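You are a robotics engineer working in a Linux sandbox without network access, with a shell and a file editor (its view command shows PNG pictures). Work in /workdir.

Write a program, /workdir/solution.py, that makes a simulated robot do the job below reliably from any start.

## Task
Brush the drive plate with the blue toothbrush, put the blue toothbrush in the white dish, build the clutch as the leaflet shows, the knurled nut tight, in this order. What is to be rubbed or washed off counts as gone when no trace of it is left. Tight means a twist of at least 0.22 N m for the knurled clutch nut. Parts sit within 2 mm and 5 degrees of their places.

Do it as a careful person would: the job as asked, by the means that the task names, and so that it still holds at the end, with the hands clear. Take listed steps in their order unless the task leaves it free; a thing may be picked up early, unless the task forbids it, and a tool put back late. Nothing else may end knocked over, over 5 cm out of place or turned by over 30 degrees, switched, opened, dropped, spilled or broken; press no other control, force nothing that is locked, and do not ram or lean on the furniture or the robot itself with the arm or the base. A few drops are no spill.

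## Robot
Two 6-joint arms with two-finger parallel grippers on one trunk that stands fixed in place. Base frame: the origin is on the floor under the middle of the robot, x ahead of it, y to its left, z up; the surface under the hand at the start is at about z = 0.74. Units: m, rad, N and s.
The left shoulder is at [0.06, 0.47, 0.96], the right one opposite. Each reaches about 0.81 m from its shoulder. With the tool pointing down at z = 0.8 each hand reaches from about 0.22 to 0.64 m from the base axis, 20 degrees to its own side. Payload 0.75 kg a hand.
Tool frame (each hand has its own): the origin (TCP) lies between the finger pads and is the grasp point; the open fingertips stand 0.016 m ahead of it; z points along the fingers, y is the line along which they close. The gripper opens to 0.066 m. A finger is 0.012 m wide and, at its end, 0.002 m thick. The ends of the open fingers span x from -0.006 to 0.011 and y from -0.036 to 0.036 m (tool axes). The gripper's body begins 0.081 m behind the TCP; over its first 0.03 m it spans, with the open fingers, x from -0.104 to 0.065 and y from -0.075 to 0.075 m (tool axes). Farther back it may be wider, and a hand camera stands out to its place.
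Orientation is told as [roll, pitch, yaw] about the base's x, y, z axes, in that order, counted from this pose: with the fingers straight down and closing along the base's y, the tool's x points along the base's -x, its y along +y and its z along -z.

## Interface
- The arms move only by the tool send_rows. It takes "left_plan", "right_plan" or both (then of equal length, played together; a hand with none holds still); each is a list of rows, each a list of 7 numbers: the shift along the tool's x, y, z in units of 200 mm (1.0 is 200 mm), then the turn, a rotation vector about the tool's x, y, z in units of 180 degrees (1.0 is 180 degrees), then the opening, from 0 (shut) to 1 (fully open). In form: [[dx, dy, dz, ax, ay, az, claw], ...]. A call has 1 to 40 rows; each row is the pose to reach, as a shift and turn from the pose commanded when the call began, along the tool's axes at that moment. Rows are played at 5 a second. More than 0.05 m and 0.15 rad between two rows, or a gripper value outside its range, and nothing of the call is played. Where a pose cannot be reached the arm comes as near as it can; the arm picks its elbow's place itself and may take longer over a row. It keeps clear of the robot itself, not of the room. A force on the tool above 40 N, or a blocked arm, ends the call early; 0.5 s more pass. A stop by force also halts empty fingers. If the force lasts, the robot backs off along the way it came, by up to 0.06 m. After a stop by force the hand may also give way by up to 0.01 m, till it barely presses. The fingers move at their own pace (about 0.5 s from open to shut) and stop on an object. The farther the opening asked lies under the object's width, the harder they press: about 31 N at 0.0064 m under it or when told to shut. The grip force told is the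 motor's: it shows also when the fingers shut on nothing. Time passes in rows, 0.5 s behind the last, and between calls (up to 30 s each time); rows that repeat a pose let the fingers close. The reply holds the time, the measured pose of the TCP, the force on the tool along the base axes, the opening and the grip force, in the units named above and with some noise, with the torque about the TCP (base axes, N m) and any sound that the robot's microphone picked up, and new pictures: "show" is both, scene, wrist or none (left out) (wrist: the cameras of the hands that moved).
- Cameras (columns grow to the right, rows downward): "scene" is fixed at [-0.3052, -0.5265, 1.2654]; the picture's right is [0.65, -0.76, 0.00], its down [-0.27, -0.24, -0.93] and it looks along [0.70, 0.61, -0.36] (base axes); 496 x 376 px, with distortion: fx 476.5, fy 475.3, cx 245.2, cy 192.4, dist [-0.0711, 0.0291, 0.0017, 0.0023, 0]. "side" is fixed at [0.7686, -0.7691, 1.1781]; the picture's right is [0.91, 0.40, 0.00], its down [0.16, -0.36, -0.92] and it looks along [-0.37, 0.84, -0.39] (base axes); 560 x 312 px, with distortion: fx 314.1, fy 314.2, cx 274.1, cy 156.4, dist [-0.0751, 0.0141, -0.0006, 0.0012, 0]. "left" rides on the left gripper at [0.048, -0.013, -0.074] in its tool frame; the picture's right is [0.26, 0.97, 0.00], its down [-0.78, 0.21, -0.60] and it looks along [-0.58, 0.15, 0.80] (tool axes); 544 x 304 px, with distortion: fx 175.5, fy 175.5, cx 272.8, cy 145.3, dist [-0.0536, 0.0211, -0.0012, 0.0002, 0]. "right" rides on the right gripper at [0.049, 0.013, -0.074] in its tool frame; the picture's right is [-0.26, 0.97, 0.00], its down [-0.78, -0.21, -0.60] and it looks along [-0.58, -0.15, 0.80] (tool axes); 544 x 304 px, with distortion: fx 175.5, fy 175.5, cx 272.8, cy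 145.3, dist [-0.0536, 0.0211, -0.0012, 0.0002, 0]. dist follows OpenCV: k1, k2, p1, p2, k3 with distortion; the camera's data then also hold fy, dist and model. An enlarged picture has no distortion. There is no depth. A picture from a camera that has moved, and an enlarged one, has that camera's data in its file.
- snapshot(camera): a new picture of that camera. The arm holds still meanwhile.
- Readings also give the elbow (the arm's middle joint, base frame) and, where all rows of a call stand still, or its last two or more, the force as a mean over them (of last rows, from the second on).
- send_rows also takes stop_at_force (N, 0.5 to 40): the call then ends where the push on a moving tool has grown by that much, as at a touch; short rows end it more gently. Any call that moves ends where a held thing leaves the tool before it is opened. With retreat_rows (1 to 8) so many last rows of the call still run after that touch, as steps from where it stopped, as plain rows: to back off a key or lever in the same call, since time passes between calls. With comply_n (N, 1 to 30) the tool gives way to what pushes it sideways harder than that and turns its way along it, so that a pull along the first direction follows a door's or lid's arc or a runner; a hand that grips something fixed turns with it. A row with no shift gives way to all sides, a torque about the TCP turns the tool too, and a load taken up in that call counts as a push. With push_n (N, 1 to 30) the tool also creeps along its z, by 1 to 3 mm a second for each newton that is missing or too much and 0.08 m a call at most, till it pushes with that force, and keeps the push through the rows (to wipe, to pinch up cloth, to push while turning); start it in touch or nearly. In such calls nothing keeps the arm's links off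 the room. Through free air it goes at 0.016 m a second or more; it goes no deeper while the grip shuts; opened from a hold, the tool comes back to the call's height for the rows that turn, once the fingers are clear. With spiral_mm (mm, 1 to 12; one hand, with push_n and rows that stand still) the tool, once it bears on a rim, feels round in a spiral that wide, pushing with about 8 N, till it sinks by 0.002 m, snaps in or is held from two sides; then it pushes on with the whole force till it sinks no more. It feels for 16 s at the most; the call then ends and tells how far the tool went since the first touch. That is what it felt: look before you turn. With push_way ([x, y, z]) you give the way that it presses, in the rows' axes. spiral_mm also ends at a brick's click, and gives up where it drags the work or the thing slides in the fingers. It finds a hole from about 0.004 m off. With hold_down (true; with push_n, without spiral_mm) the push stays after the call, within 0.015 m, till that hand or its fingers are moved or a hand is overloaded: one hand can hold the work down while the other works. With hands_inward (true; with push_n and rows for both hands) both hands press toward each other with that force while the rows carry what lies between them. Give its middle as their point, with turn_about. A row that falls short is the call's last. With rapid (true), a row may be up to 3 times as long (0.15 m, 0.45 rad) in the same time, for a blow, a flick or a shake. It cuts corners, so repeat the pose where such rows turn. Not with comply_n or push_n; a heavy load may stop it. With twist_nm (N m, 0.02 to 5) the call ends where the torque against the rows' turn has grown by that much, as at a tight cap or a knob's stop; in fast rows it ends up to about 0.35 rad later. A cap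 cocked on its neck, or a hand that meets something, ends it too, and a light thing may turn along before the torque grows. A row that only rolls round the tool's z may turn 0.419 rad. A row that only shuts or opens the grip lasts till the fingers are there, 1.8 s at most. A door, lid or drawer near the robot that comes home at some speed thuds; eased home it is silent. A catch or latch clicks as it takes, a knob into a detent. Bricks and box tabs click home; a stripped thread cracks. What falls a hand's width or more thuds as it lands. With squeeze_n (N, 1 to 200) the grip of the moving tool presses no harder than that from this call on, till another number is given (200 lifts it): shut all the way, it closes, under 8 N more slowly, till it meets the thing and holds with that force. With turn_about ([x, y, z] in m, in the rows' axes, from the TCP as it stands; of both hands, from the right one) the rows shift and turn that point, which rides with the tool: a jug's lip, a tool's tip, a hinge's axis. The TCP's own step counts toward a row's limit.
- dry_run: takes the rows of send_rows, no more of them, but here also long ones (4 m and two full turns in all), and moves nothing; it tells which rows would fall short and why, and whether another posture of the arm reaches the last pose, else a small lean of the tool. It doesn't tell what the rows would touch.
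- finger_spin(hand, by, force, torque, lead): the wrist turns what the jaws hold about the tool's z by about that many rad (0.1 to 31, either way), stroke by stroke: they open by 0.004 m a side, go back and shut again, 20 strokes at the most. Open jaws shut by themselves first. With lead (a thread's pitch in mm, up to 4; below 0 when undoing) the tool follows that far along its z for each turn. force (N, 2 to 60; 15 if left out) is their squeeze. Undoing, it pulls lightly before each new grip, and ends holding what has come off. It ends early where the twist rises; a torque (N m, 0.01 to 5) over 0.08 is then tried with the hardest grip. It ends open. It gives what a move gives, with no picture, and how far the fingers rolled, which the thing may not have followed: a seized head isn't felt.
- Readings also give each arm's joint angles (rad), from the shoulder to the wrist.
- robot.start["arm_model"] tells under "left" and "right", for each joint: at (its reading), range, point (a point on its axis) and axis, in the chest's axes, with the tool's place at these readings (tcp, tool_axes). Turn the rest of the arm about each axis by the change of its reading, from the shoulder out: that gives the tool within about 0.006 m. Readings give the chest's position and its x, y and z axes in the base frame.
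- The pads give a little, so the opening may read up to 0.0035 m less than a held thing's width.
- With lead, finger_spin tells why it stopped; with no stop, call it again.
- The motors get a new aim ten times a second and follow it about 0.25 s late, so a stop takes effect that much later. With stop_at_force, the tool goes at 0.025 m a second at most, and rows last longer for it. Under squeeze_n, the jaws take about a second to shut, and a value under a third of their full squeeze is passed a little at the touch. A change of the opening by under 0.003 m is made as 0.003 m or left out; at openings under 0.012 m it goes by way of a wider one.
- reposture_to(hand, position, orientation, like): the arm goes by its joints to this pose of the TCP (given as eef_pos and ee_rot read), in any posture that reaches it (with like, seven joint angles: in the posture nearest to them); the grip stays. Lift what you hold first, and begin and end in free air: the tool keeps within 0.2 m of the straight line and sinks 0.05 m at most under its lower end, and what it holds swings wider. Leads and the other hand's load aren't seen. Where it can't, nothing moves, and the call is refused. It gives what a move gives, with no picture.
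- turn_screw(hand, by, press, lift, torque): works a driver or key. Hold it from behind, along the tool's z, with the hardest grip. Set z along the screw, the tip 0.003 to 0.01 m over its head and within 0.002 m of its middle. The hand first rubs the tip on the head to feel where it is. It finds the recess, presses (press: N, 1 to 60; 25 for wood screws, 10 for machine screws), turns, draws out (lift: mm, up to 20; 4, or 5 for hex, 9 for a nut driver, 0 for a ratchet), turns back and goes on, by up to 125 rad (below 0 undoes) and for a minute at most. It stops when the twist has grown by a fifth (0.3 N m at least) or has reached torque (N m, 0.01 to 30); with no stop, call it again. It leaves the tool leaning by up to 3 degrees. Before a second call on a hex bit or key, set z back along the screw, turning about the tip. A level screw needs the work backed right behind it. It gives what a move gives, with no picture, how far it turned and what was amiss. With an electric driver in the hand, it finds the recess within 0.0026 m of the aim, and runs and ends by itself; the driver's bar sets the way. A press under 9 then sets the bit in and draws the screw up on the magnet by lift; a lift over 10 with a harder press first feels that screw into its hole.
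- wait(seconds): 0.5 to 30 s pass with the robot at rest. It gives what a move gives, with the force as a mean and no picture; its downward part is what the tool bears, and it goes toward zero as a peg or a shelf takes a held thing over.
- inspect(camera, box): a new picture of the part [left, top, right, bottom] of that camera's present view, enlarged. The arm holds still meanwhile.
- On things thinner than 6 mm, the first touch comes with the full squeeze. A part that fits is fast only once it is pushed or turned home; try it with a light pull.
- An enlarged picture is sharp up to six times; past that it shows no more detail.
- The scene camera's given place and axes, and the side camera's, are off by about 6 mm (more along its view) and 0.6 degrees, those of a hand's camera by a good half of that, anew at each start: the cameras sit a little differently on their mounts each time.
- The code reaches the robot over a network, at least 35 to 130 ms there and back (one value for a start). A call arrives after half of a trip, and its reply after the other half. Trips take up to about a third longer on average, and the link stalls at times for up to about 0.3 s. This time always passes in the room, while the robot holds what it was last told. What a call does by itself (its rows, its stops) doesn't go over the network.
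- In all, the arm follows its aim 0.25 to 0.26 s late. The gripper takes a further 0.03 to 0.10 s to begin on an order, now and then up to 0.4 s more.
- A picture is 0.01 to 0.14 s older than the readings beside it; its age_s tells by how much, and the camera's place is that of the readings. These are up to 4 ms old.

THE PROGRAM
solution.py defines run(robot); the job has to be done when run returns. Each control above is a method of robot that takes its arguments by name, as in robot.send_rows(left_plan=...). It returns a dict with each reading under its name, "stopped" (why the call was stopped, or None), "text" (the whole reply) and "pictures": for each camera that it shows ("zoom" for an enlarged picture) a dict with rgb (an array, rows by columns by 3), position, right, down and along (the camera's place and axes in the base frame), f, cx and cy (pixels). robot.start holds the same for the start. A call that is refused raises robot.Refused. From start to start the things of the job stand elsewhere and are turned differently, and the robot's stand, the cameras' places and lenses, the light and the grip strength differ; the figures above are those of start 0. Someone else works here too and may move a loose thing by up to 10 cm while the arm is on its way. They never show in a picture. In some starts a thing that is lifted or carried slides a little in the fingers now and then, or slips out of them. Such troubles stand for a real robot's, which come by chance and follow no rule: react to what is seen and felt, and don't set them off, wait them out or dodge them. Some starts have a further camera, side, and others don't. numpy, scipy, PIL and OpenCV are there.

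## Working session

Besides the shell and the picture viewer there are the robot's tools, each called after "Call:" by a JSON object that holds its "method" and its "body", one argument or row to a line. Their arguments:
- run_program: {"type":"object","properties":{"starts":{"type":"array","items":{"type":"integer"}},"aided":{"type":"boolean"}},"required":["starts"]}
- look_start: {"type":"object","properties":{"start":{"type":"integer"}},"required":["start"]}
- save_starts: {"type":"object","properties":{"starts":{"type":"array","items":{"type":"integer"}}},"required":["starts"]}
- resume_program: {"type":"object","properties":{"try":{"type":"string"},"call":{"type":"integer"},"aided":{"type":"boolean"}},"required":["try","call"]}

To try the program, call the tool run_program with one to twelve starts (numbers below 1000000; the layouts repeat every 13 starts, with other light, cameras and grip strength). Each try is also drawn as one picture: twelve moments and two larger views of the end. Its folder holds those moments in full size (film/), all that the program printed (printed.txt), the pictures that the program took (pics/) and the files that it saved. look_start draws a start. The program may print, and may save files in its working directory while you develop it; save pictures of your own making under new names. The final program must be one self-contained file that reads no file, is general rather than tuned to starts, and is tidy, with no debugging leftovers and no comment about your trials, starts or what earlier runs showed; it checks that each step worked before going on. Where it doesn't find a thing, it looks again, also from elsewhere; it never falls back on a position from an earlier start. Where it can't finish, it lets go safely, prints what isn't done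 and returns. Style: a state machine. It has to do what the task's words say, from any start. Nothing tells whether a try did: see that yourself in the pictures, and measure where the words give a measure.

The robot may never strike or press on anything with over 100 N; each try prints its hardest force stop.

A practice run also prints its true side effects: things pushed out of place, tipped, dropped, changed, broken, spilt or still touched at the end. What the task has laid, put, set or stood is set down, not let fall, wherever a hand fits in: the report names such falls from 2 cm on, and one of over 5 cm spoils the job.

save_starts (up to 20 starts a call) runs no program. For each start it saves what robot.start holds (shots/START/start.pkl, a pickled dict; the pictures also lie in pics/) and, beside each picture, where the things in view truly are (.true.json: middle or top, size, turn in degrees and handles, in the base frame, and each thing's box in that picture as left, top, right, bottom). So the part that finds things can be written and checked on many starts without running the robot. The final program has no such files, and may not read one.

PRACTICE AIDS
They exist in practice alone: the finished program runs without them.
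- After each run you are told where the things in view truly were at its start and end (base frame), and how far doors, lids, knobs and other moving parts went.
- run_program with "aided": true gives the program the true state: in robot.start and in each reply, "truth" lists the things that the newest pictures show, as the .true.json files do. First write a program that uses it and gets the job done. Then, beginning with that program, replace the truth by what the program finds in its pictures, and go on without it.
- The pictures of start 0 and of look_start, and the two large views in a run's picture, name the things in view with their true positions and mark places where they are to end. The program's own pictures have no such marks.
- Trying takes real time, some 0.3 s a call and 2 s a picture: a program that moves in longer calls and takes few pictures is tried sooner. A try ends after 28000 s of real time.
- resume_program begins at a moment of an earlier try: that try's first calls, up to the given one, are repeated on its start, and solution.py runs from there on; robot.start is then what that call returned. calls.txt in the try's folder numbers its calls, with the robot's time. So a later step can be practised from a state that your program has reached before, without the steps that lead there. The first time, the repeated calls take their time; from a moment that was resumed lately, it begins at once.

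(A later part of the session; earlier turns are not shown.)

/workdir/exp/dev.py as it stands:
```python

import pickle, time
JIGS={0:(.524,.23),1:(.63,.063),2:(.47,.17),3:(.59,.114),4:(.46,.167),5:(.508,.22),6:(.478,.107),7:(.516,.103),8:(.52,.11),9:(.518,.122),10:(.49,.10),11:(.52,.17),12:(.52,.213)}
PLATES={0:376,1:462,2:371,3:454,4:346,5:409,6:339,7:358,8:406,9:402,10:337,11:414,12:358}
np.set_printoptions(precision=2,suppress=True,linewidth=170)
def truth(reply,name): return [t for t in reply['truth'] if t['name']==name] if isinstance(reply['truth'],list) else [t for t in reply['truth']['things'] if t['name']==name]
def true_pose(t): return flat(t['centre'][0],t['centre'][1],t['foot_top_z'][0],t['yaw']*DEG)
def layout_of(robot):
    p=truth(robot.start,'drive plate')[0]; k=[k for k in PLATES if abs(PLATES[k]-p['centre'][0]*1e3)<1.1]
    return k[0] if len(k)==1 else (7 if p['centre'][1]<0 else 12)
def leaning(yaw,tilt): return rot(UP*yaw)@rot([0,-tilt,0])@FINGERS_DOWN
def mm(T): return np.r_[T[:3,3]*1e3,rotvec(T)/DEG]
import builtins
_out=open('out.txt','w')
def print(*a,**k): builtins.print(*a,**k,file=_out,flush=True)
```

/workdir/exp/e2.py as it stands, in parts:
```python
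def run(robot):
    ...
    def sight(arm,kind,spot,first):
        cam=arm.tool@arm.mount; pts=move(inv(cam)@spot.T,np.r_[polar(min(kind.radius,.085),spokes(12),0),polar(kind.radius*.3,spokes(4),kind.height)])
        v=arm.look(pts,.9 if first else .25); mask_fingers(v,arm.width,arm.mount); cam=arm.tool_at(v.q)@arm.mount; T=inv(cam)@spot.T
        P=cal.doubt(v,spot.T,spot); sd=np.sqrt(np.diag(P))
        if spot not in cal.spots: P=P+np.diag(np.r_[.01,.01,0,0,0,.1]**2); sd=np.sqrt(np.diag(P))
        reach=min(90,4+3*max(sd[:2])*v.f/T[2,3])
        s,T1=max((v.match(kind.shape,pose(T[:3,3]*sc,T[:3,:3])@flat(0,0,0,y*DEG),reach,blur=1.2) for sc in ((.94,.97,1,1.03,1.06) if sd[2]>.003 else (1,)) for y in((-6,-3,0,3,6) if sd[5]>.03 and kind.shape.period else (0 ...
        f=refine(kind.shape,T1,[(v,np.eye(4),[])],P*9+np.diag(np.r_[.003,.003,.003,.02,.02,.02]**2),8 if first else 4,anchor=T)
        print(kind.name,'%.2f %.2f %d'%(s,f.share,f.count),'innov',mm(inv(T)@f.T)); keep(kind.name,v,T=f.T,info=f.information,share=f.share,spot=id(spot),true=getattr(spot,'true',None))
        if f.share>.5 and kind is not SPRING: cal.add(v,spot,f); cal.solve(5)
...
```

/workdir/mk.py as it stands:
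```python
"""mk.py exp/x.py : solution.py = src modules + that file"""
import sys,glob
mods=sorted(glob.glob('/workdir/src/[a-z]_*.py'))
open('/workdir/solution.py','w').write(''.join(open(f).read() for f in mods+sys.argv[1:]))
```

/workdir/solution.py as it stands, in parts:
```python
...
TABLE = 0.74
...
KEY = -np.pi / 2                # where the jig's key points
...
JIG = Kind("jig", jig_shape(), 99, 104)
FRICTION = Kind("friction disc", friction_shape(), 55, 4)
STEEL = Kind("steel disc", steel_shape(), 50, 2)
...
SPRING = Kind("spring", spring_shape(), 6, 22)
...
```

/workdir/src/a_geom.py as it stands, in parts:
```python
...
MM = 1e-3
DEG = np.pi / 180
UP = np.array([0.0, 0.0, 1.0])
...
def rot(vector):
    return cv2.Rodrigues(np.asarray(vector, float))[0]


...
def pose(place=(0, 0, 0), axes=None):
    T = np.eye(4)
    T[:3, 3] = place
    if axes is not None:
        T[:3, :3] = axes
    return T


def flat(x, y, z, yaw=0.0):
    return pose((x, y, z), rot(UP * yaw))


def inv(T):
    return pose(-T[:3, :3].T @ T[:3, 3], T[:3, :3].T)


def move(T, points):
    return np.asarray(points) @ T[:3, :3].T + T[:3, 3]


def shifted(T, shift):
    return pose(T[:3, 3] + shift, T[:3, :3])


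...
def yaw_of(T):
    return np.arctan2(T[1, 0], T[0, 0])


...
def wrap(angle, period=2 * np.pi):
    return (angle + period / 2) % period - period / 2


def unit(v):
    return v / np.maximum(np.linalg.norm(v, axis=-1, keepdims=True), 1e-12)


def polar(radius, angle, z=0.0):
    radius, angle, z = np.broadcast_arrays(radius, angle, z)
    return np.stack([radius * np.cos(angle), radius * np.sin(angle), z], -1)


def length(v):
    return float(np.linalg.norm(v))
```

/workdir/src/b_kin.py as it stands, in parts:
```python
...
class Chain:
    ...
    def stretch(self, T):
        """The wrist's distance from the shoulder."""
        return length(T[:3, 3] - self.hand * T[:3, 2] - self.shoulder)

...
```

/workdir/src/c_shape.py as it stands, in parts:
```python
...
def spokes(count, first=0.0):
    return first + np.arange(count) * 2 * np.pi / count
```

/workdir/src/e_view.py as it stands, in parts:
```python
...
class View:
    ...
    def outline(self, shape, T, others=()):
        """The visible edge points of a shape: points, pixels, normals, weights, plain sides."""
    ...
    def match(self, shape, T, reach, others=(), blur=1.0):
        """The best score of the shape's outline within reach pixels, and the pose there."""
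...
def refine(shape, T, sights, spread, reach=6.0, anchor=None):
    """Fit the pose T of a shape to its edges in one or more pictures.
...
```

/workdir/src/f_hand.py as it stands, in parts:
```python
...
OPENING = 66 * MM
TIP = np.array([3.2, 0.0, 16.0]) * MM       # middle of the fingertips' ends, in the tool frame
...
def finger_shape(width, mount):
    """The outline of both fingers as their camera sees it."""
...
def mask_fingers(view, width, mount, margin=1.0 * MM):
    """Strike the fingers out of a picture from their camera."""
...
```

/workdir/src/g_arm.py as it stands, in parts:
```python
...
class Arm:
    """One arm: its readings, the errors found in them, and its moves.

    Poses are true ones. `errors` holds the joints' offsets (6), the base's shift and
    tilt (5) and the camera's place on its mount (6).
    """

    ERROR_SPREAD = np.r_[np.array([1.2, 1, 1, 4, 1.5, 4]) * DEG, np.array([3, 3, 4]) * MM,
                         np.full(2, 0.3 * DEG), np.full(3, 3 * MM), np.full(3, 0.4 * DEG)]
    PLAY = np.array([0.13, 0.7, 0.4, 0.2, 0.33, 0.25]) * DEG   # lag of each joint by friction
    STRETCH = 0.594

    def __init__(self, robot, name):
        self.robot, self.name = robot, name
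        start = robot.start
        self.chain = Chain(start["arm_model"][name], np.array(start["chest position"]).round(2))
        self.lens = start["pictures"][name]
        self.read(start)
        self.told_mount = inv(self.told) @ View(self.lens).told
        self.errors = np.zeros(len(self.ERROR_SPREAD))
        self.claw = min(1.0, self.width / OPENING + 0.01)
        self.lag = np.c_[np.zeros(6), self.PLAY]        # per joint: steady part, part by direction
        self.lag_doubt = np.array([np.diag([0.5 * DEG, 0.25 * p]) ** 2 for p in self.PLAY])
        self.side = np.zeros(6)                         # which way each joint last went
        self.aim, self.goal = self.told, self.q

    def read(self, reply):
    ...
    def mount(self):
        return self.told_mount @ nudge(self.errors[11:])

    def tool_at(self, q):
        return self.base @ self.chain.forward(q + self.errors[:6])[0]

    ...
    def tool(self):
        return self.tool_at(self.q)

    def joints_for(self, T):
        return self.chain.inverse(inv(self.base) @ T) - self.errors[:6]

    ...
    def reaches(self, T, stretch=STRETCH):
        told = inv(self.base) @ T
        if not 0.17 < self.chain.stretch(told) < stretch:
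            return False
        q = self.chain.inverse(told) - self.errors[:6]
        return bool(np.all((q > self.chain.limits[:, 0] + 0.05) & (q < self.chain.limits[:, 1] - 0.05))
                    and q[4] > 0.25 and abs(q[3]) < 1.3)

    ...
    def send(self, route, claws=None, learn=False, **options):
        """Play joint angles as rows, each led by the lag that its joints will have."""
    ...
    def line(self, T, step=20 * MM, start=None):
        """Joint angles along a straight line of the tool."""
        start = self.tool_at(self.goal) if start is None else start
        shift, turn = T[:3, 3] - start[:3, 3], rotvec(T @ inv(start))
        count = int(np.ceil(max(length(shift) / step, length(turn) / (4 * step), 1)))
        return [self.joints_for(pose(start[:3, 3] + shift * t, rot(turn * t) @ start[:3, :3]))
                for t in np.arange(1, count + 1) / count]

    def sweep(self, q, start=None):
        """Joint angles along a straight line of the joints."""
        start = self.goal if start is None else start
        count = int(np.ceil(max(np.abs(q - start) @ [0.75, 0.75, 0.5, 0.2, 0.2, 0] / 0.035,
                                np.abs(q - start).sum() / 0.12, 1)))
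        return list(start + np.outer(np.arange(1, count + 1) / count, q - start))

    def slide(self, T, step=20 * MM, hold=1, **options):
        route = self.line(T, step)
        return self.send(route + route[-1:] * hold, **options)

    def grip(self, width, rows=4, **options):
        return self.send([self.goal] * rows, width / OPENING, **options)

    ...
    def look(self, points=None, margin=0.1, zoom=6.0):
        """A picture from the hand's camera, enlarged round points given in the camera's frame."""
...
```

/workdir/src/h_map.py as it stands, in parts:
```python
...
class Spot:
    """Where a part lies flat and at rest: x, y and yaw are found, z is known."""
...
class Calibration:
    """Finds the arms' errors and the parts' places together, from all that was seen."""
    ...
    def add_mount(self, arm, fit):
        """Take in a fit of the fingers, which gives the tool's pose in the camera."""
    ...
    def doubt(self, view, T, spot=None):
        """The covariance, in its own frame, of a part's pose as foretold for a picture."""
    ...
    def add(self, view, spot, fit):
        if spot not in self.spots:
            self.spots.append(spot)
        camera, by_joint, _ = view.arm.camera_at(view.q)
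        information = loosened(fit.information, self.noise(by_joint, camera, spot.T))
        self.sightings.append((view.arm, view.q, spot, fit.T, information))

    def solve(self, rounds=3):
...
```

```bash
cd /workdir; python3 - <<'E'
s=open('src/g_arm.py').read()
s=s.replace("np.array([0.13, 0.7, 0.4, 0.2, 0.33, 0.25]) * DEG   # lag of each joint by friction","np.array([0.09, 0.72, 0.36, 0.08, 0.15, 0.1]) * DEG    # lag of each joint by friction\n    SAG = np.array([0, -0.5, 0.05, 0, -0.18, 0]) * DEG            # and by the arm's weight")
s=s.replace("np.c_[np.zeros(6), self.PLAY] ","np.c_[self.SAG, self.PLAY]    ")
s=s.replace('''    def grip(self''','''    def settle(self, T, within=0.5 * MM, tries=5, back=8 * MM):
        """Come down to a pose again and again until the hand rests there closely enough."""
        for attempt in range(tries):
            above = shifted(T, UP * back)
            route = self.line(above) if attempt or self.tool[2, 3] < above[2, 3] - MM else []
            route += route[-1:] + self.line(T, 6 * MM if route else 12 * MM, above if route else None)
            if not self.send(route + route[-1:], learn=True):
                return False
            miss = move(self.tool, TIP) - move(T, TIP)
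            print('   settle', miss * 1e3)
            if length(miss[:2]) < within * (1 + 0.25 * attempt) and abs(miss[2]) < 3 * within:
                break
        return True

    def raised(self, T, height):
        """The joint angles nearest to this pose with the fingertips at this height or above."""
        lift = max(0.0, height - move(T, TIP)[2])
        inward = unit(np.r_[(self.chain.shoulder - T[:3, 3])[:2], 0])
        for pull in np.arange(0, 0.2, 0.005):
            high = shifted(T, UP * lift + inward * pull)
            if self.chain.stretch(high) < self.STRETCH + 5 * MM:
                break
        return high

    def travel(self, T, height):
        """Go up, across with the fingertips at this height, and down to a pose."""
        here = self.tool_at(self.goal)
        start, end = self.raised(here, height), self.raised(T, height)
        route = self.line(start)
        route += self.sweep(self.joints_for(end), route[-1])
        route += self.line(T, start=end)
        return self.send(route + route[-1:], learn=True)

    def grip(self''')
open('src/g_arm.py','w').write(s)
E
cat > exp/rig.py <<'E'

PAD=np.array([[-1.8,16],[8.2,16],[15.7,-21.5],[-14.8,-21.5]])*MM
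def grasp(tilt,low,band,offset=0.):
    """tool pose in the part frame (yaw 0)"""
    R=leaning(0,tilt); P=np.c_[PAD[:,0],np.zeros(4),PAD[:,1]]@R.T; P[:,2]+=low-P[:,2].min(); xs=[]
    for a,b in zip(P,np.roll(P,-1,0)):
        if (a[2]-band)*(b[2]-band)<0: xs.append(a[0]+(b[0]-a[0])*(band-a[2])/(b[2]-a[2]))
    return pose((-np.mean(xs),offset,low-(np.c_[PAD[:,0],np.zeros(4),PAD[:,1]]@R.T)[:,2].min()),R)
class Part:
    def __init__(s,kind,T): s.kind=kind; s.T=T; s.spot=Spot(T)
class Rig:
    def __init__(s,robot):
        s.robot=robot; s.L,s.R=Arm(robot,'left'),Arm(robot,'right'); s.cal=Calibration([s.L,s.R]); s.lay=layout_of(robot); s.log=[]; s.n=0
        s.jig=Part(JIG,flat(*JIGS[s.lay],TABLE)); s.truth=robot.start
    def parts(s,name,kind): return [Part(kind,true_pose(t)) for t in truth(s.truth,name)]
    def keep(s,tag,v,items=()):
        im=cv2.resize(v.rgb[:,:,::-1],None,fx=1,fy=1)
        for sh,T,col in items:
            _,px,_,w,_=v.outline(sh,T)
            for u in px[w>0][::2]: cv2.circle(im,tuple(np.round(u*16).astype(int)),10,col,-1,cv2.LINE_AA,4)
        s.n+=1; cv2.imwrite('d%03d_%s.png'%(s.n,tag.replace(' ','')),im)
        s.log.append(dict(tag=tag,hand=v.arm.name,rgb=v.rgb,f=v.f,c=v.centre,told=v.told,q=v.q,width=v.arm.width,M=v.arm.mount,cam=v.arm.tool_at(v.q)@v.arm.mount,Ts=[i[1] for i in items]))
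    def save(s): pickle.dump(s.log,open('log.pkl','wb'))
    def tell(s,*names):
        r=s.robot.snapshot(camera='scene'); s.truth=r
        for n in names: print('  TRUTH',n,[(np.round((np.array(t['centre'])-[*s.jig.T[:2,3],TABLE])*1e3).tolist(),t['yaw'],t['tilt']) for t in truth(r,n) if length(np.array(t['centre'][:2])-s.jig.T[:2,3])<.07])
    def fingers(s,arm):
        for w in (.04,.066):
            arm.grip(w); sh=finger_shape(arm.width,arm.mount); T=inv(arm.mount)
            v=arm.look(move(T,sh.rows[:,:3]),.25); _,T1=v.match(sh,T,v.f*.08,blur=1.5)
            f=refine(sh,pose(T1[:3,3],T[:3,:3]),[(v,np.eye(4),[])],[.004]*3+[.01]*3,10,anchor=T)
            if f.share>.6: s.cal.add_mount(arm,f)
            else: print('fingers?',f.share)
    def sight(s,arm,part,others=(),learn=True):
        kind,spot,cal=part.kind,part.spot,s.cal; new=spot not in cal.spots and not getattr(part,'seen',0)
        cam=arm.tool@arm.mount; pts=move(inv(cam)@part.T,np.r_[polar(min(kind.radius,.085),spokes(12),0),polar(kind.radius*.3,spokes(4),kind.height)])
        v=arm.look(pts,(3 if kind is SPRING else .9) if new else .25); mask_fingers(v,arm.width,arm.mount); cam=arm.tool_at(v.q)@arm.mount; T=inv(cam)@(spot.T if spot in cal.spots else part.T)
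        P=cal.doubt(v,spot.T,spot)
        if spot not in cal.spots: P=P+np.diag(np.r_[.01,.01,0,0,0,.1]**2)*(1 if new else .02)
        sd=np.sqrt(np.diag(P)); reach=min(90,4+3*max(sd[:2])*v.f/T[2,3]); oth=[(sh,inv(cam)@W) for sh,W in others]
        sc,T1=max((v.match(kind.shape,pose(T[:3,3]*sc,T[:3,:3])@flat(0,0,0,y*DEG),reach,oth,blur=1.2) for sc in ((.94,.97,1,1.03,1.06) if sd[2]>.003 else (1,)) for y in((-6,-3,0,3,6) if sd[5]>.03 and kind.shape.period else (0,))),key=lambda t:t[0])
        big=kind.radius>.03
        f=refine(kind.shape,T1,[(v,np.eye(4),oth)],P*9+np.diag(np.r_[.003,.003,.003,.02,.02,.02]**2) if big and learn else P,8 if new else 4,anchor=T)
        print(' sight',kind.name,'%.2f %.2f %d'%(sc,f.share,f.count),'innov',mm(inv(T)@f.T)); s.keep(kind.name,v,[(kind.shape,f.T,(0,255,255))])
        if f.share>.45:
            if big and learn:
                cal.add(v,spot,f); cal.solve(5); cam=arm.tool_at(v.q)@arm.mount; T=inv(cam)@spot.T
                f=refine(kind.shape,f.T,[(v,np.eye(4),oth)],cal.doubt(v,spot.T,spot),2,anchor=T)
            W=cam@f.T; part.T=flat(*W[:3,3],yaw_of(W)); part.seen=1
        return f
    def in_hand(s,arm,kind,G,spread=(1.5,1.5,1,2,2,2),others=()):
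        T=inv(arm.mount)@inv(G); v=arm.look(move(T,np.r_[polar(kind.radius,spokes(12),0),polar(kind.radius*.3,spokes(4),kind.height)]),.3 if kind.radius>.01 else 1.); mask_fingers(v,arm.width,arm.mount)
        cam=arm.tool_at(v.q)@arm.mount; oth=[(sh,inv(cam)@W) for sh,W in others]
        sc,T1=v.match(kind.shape,T,4+.003*v.f/T[2,3],oth,blur=1.2)
        f=refine(kind.shape,T1,[(v,np.eye(4),oth)],np.r_[np.array(spread[:3])*MM,np.array(spread[3:])*DEG],6,anchor=T)
        print(' in hand',kind.name,'%.2f %.2f %d'%(sc,f.share,f.count),'innov',mm(inv(T)@f.T),'width',arm.width); s.keep('held'+kind.name,v,[(kind.shape,f.T,(0,255,255))])
        return inv(arm.mount@f.T)
    def view_pose(s,arm,point,dist,turn,lean):
        home=np.arctan2(*(point-arm.chain.shoulder)[1::-1])
        for lean in np.arange(lean,1,.05):
            R=rot(polar(lean,home-np.pi/2))@leaning(home+turn,0); ray=unit(R@np.array([-.3,-arm.mount[1,3]*5,1.]))
            T=pose(point-ray*dist-R@arm.mount[:3,3],R)
            if arm.reaches(T): return T
        print('no view pose')
    def calibrate(s,arm,part,dist):
        for turn,lean,d in((0,0,1.1),(1.2,.3,1),(-1.2,.15,1),(0,.6,1),(-.3,.1,.9)):
            arm.travel(s.view_pose(arm,part.T[:3,3]+UP*part.kind.height*.3,dist*d,turn,lean),.88); s.sight(arm,part)
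    def pick(s,arm,part,G,opening,squeeze=200,hover=.03):
        arm.claw=opening/OPENING
        arm.travel(s.view_pose(arm,part.T[:3,3],.16,0,0),.87); s.sight(arm,part)
        arm.travel(shifted(part.T@G,UP*hover),.8); s.sight(arm,part)
        top=part.kind.height-move(G,TIP)[2]+.006
        arm.settle(shifted(part.T@G,UP*top),.8*MM,3); T=part.T@G
        arm.slide(T,6*MM); print('  at grasp',(move(arm.tool,TIP)-move(T,TIP))*1e3,arm.force)
        arm.grip(0,6,squeeze_n=squeeze); G=inv(part.T)@arm.tool; print('  closed',(move(arm.tool,TIP)-move(T,TIP))*1e3,arm.width,arm.reply[arm.name+'_gripper_force'])
        arm.slide(shifted(T,UP*.035),6*MM); print('  lifted',arm.width,arm.reply['stopped'])
        return s.in_hand(arm,part.kind,G)
    def home_yaw(s,arm,T): return np.arctan2(*(T[:3,3]-arm.chain.shoulder)[1::-1])
E
cat > exp/e3.py <<'E'

def run(robot):
    g=Rig(robot); L,R=g.L,g.R
    try: body(g,L,R)
    finally: g.save()
def touch(g,arm,x,y,tilt=0):
    arm.grip(.02); G=grasp(tilt,0,.002); T=flat(x,y,TABLE,g.home_yaw(arm,flat(x,y,0)))@G
    arm.travel(shifted(T,UP*.01),.87); out=[]
    for d in(.003,-.002,-.006,-.012): arm.slide(shifted(T,UP*d),3*MM); out.append('%.1f(F %.1f)'%((move(arm.tool,TIP)-move(T,TIP))[2]*1e3,arm.force[2]))
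    print('touch',tilt,out); arm.slide(shifted(T,UP*.03))
def disc(g,arm,part,level,low,tilt=0):
    k=part.kind; mid=(40.1 if k is FRICTION else 40.2)*MM
    yaw=g.home_yaw(arm,part.T)-yaw_of(part.T); first=np.pi/8 if k is FRICTION else np.pi/6
    yaw=yaw-wrap(yaw+np.pi/2-first,k.shape.period)
    G=flat(0,0,0,yaw)@grasp(tilt,low,max(low,0)/2+k.height/2,mid)
    G=g.pick(arm,part,G,.032)
    want=g.home_yaw(arm,g.jig.T)-yaw; a=want-wrap(want-KEY-yaw_of(g.jig.T),k.shape.period)
    def goal(z): return shifted(flat(*g.jig.T[:3,3],a),UP*z)@G
    arm.travel(goal(.068),.865); G=g.in_hand(arm,k,G,(.5,.5,.5,1,1,1),[(JIG.shape,g.jig.T)])
    g.sight(arm,g.jig,[(k.shape,arm.tool@inv(G))]+g.stack)
    arm.settle(goal(.060),.4*MM)
    for z in(.054,.046):
        arm.slide(goal(z),3*MM); print('  down',mm(inv(flat(*g.jig.T[:3,3],a))@arm.tool@inv(G)),arm.force)
    G=g.in_hand(arm,k,G,(1,1,1,3,3,3),[(JIG.shape,g.jig.T)]); print('  held at',mm(inv(flat(*g.jig.T[:3,3],a))@arm.tool@inv(G)))
    g.tell(k.name)
    arm.slide(shifted(goal(0),UP*(arm.tool[2,3]-goal(0)[2,3])),3*MM)
    arm.grip(arm.width+.005); g.tell(k.name); arm.slide(goal(.085),4*MM); g.tell(k.name)
    part.T=flat(*g.jig.T[:2,3],TABLE+level,a); part.spot=Spot(part.T); arm.grip(.066); g.sight(arm,part,[(JIG.shape,g.jig.T)],False); g.stack.append((k.shape,part.T))
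def body(g,L,R):
    R.travel(pose((.33,-.42,.9),leaning(.3,0)),.95); g.stack=[]
    L.travel(pose((.38,.42,.9),leaning(0,0)),.9); g.fingers(L); g.calibrate(L,g.jig,.23)
    F=g.parts('friction disc',FRICTION); S=g.parts('steel disc',STEEL)[0]
    disc(g,L,F[0],.046,0)
    touch(g,L,.45,.43); touch(g,L,.45,.43,.5); touch(g,L,.45,.43,-.4)
    disc(g,L,S,.0495,-.0005,.42)
    disc(g,L,F[1],.0515,.001)
E
python3 mk.py exp/dev.py exp/rig.py exp/e3.py; python3 -c "import solution"
```

```text
(no output)
```

Call:
{"method": "run_program", "body": {
  "starts": [2],
  "aided": true
}}

```text
start 2: the program crashed; ended at 42 s after 13 calls; force stops 0; side effects: none; picture: runs/013_start2/film.png
truly, at the start (base frame, m): blue toothbrush middle [0.462, -0.114, 0.755], turned -8.0 degrees; drive plate middle [0.371, 0.003, 0.757], turned -89.0 degrees; brush dish top [0.495, -0.28, 0.744], turned -87.0 degrees; friction disc middle [0.539, 0.347, 0.756], turned -101.0 degrees; steel disc middle [0.545, -0.008, 0.755], turned -91.0 degrees; friction disc middle [0.556, 0.535, 0.756], turned -97.0 degrees; clutch spring middle [0.316, 0.533, 0.751], turned 36.0 degrees; clutch spring middle [0.382, 0.44, 0.751], turned 0.0 degrees; clutch spring middle [0.549, 0.113, 0.751], turned -105.0 degrees; clutch spring middle [0.286, 0.372, 0.751], turned -103.0 degrees; clutch spring middle [0.434, 0.36, 0.751], turned 1.0 degrees; clutch spring middle [0.38, 0.307, 0.751], turned -161.0 degrees; clutch spring middle [0.359, 0.647, 0.751], turned -68.0 degrees; spring cover middle [0.283, 0.278, 0.746], turned -120.0 degrees; knurled clutch nut middle [0.275, 0.129, 0.747], turned 34.0 degrees; brush rest middle [0.441, -0.111, 0.748], turned -8.0 degrees
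truly, at the end (base frame, m): blue toothbrush middle [0.462, -0.114, 0.755], turned -8.0 degrees; drive plate middle [0.371, 0.003, 0.757], turned -89.0 degrees; brush dish top [0.495, -0.28, 0.744], turned -87.0 degrees; friction disc middle [0.539, 0.347, 0.756], turned -101.0 degrees; steel disc middle [0.545, -0.008, 0.755], turned -91.0 degrees; friction disc middle [0.556, 0.535, 0.756], turned -97.0 degrees; clutch spring middle [0.316, 0.533, 0.751], turned 36.0 degrees; clutch spring middle [0.382, 0.44, 0.751], turned 0.0 degrees; clutch spring middle [0.549, 0.113, 0.751], turned -105.0 degrees; clutch spring middle [0.286, 0.372, 0.751], turned -103.0 degrees; clutch spring middle [0.434, 0.36, 0.751], turned 1.0 degrees; clutch spring middle [0.38, 0.307, 0.751], turned -161.0 degrees; clutch spring middle [0.359, 0.647, 0.751], turned -68.0 degrees; spring cover middle [0.283, 0.278, 0.746], turned -120.0 degrees; knurled clutch nut middle [0.275, 0.129, 0.747], turned 34.0 degrees; wooden rest middle [0.539, 0.347, 0.747], turned -101.0 degrees
Traceback (most recent call last):
  File "solution.py", line 909, in run
    try: body(g,L,R)
         ~~~~^^^^^^^
  File "solution.py", line 936, in body
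    L.travel(pose((.38,.42,.9),leaning(0,0)),.9); g.fingers(L); g.calibrate(L,g.jig,.23)
                                                                ~~~~~~~~~~~^^^^^^^^^^^^^
  File "solution.py", line 894, in calibrate
    arm.travel(s.view_pose(arm,part.T[:3,3]+UP*part.kind.height*.3,dist*d,turn,lean),.88); s.sight(arm,part)
    ~~~~~~~~~~^^^^^^^^^^^^^^^^^^^^^^^^^^^^^^^^^^^^^^^^^^^^^^^^^^^^^^^^^^^^^^^^^^^^^^^^^^^
  File "solution.py", line 681, in travel
    start, end = self.raised(here, height), self.raised(T, height)
                                            ~~~~~~~~~~~^^^^^^^^^^^
  File "solution.py", line 670, in raised
    lift = max(0.0, height - move(T, TIP)[2])
                             ~~~~^^^^^^^^
  File "solution.py", line 38, in move
    return np.asarray(points) @ T[:3, :3].T + T[:3, 3]
                                ~^^^^^^^^
TypeError: 'NoneType' object is not subscriptable
```

```bash
cd /workdir; cat $(ls -d runs/*_start2 | tail -1)/out.txt
```

```text
 sight jig 0.39 0.92 333 innov [ 9.75  4.19 -0.83  1.53 -2.54  0.56]
 sight jig 0.39 0.84 293 innov [-0.97  0.67  0.75 -0.31  0.52 -0.  ]
 sight jig 0.48 0.79 279 innov [-1.56  0.9  -0.39  0.25  0.37 -0.33]
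no view pose
```

```bash
cd /workdir && ls -la && ls src exp && wc -l src/* exp/*
```

```text
total 18900
drwxr-xr-x  9 agent agent     4096 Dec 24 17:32 .
drwxr-xr-x 22 root  root      4096 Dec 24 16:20 ..
-rw-r--r--  1 agent agent     1128 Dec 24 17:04 a1.py
-rw-r--r--  1 agent agent      800 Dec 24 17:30 a2.py
-rw-r--r--  1 agent agent     2266 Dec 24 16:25 base0.py
-rw-r--r--  1 agent agent     3039 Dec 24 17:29 bundle.py
-rw-r--r--  1 agent agent     1013 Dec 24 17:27 data.py
-rw-r--r--  1 agent agent     4226 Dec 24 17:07 devshapes.py
drwxr-xr-x  2 agent agent     4096 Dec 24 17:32 exp
-rw-r--r--  1 agent agent 19117641 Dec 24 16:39 fit1.pkl
-rw-r--r--  1 agent agent     7589 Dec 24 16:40 fit2.pkl
-rw-r--r--  1 agent agent     3376 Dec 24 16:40 fit3.pkl
-rw-r--r--  1 agent agent     8166 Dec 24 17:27 fit4.pkl
-rw-r--r--  1 agent agent     1555 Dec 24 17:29 fit5.pkl
-rw-r--r--  1 agent agent      821 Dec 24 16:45 lay.py
-rw-r--r--  1 agent agent      122 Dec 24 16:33 lib.py
-rw-r--r--  1 agent agent      218 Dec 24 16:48 mk.py
-rw-r--r--  1 agent agent      728 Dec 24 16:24 mont.py
-rw-r--r--  1 agent agent      805 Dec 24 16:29 ortho.py
-rw-r--r--  1 agent agent        0 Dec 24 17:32 out.txt
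-rw-r--r--  1 agent agent     1151 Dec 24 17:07 p1.py
-rw-r--r--  1 agent agent     1384 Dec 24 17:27 p2.py
-rw-r--r--  1 agent agent     5621 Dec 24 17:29 p3.py
drwxr-xr-x  2 agent agent     4096 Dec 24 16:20 pics
-rw-r--r--  1 agent agent    35642 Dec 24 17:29 pred.pkl
drwxr-xr-x 28 agent agent     4096 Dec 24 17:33 runs
drwxr-xr-x 15 agent agent     4096 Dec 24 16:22 shots
-rw-r--r--  1 agent agent    45163 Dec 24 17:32 solution.py
drwxr-xr-x  2 agent agent     4096 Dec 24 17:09 src
drwxr-xr-x  3 agent agent     4096 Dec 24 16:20 start0
-rw-r--r--  1 agent agent     1200 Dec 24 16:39 t1.py
-rw-r--r--  1 agent agent     1384 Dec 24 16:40 t2.py
-rw-r--r--  1 agent agent     2173 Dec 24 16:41 t3.py
-rw-r--r--  1 agent agent     2689 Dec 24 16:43 t4.py
drwxr-xr-x  2 agent agent     4096 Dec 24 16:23 v
exp:
dev.py
e1.py
e2.py
e3.py
rig.py

src:
a_geom.py
b_kin.py
c_shape.py
d_parts.py
e_view.py
f_hand.py
g_arm.py
h_map.py
   83 src/a_geom.py
   50 src/b_kin.py
   79 src/c_shape.py
  121 src/d_parts.py
  149 src/e_view.py
   39 src/f_hand.py
  186 src/g_arm.py
  105 src/h_map.py
   15 exp/dev.py
   34 exp/e1.py
   62 exp/e2.py
   36 exp/e3.py
   78 exp/rig.py
 1037 total
```

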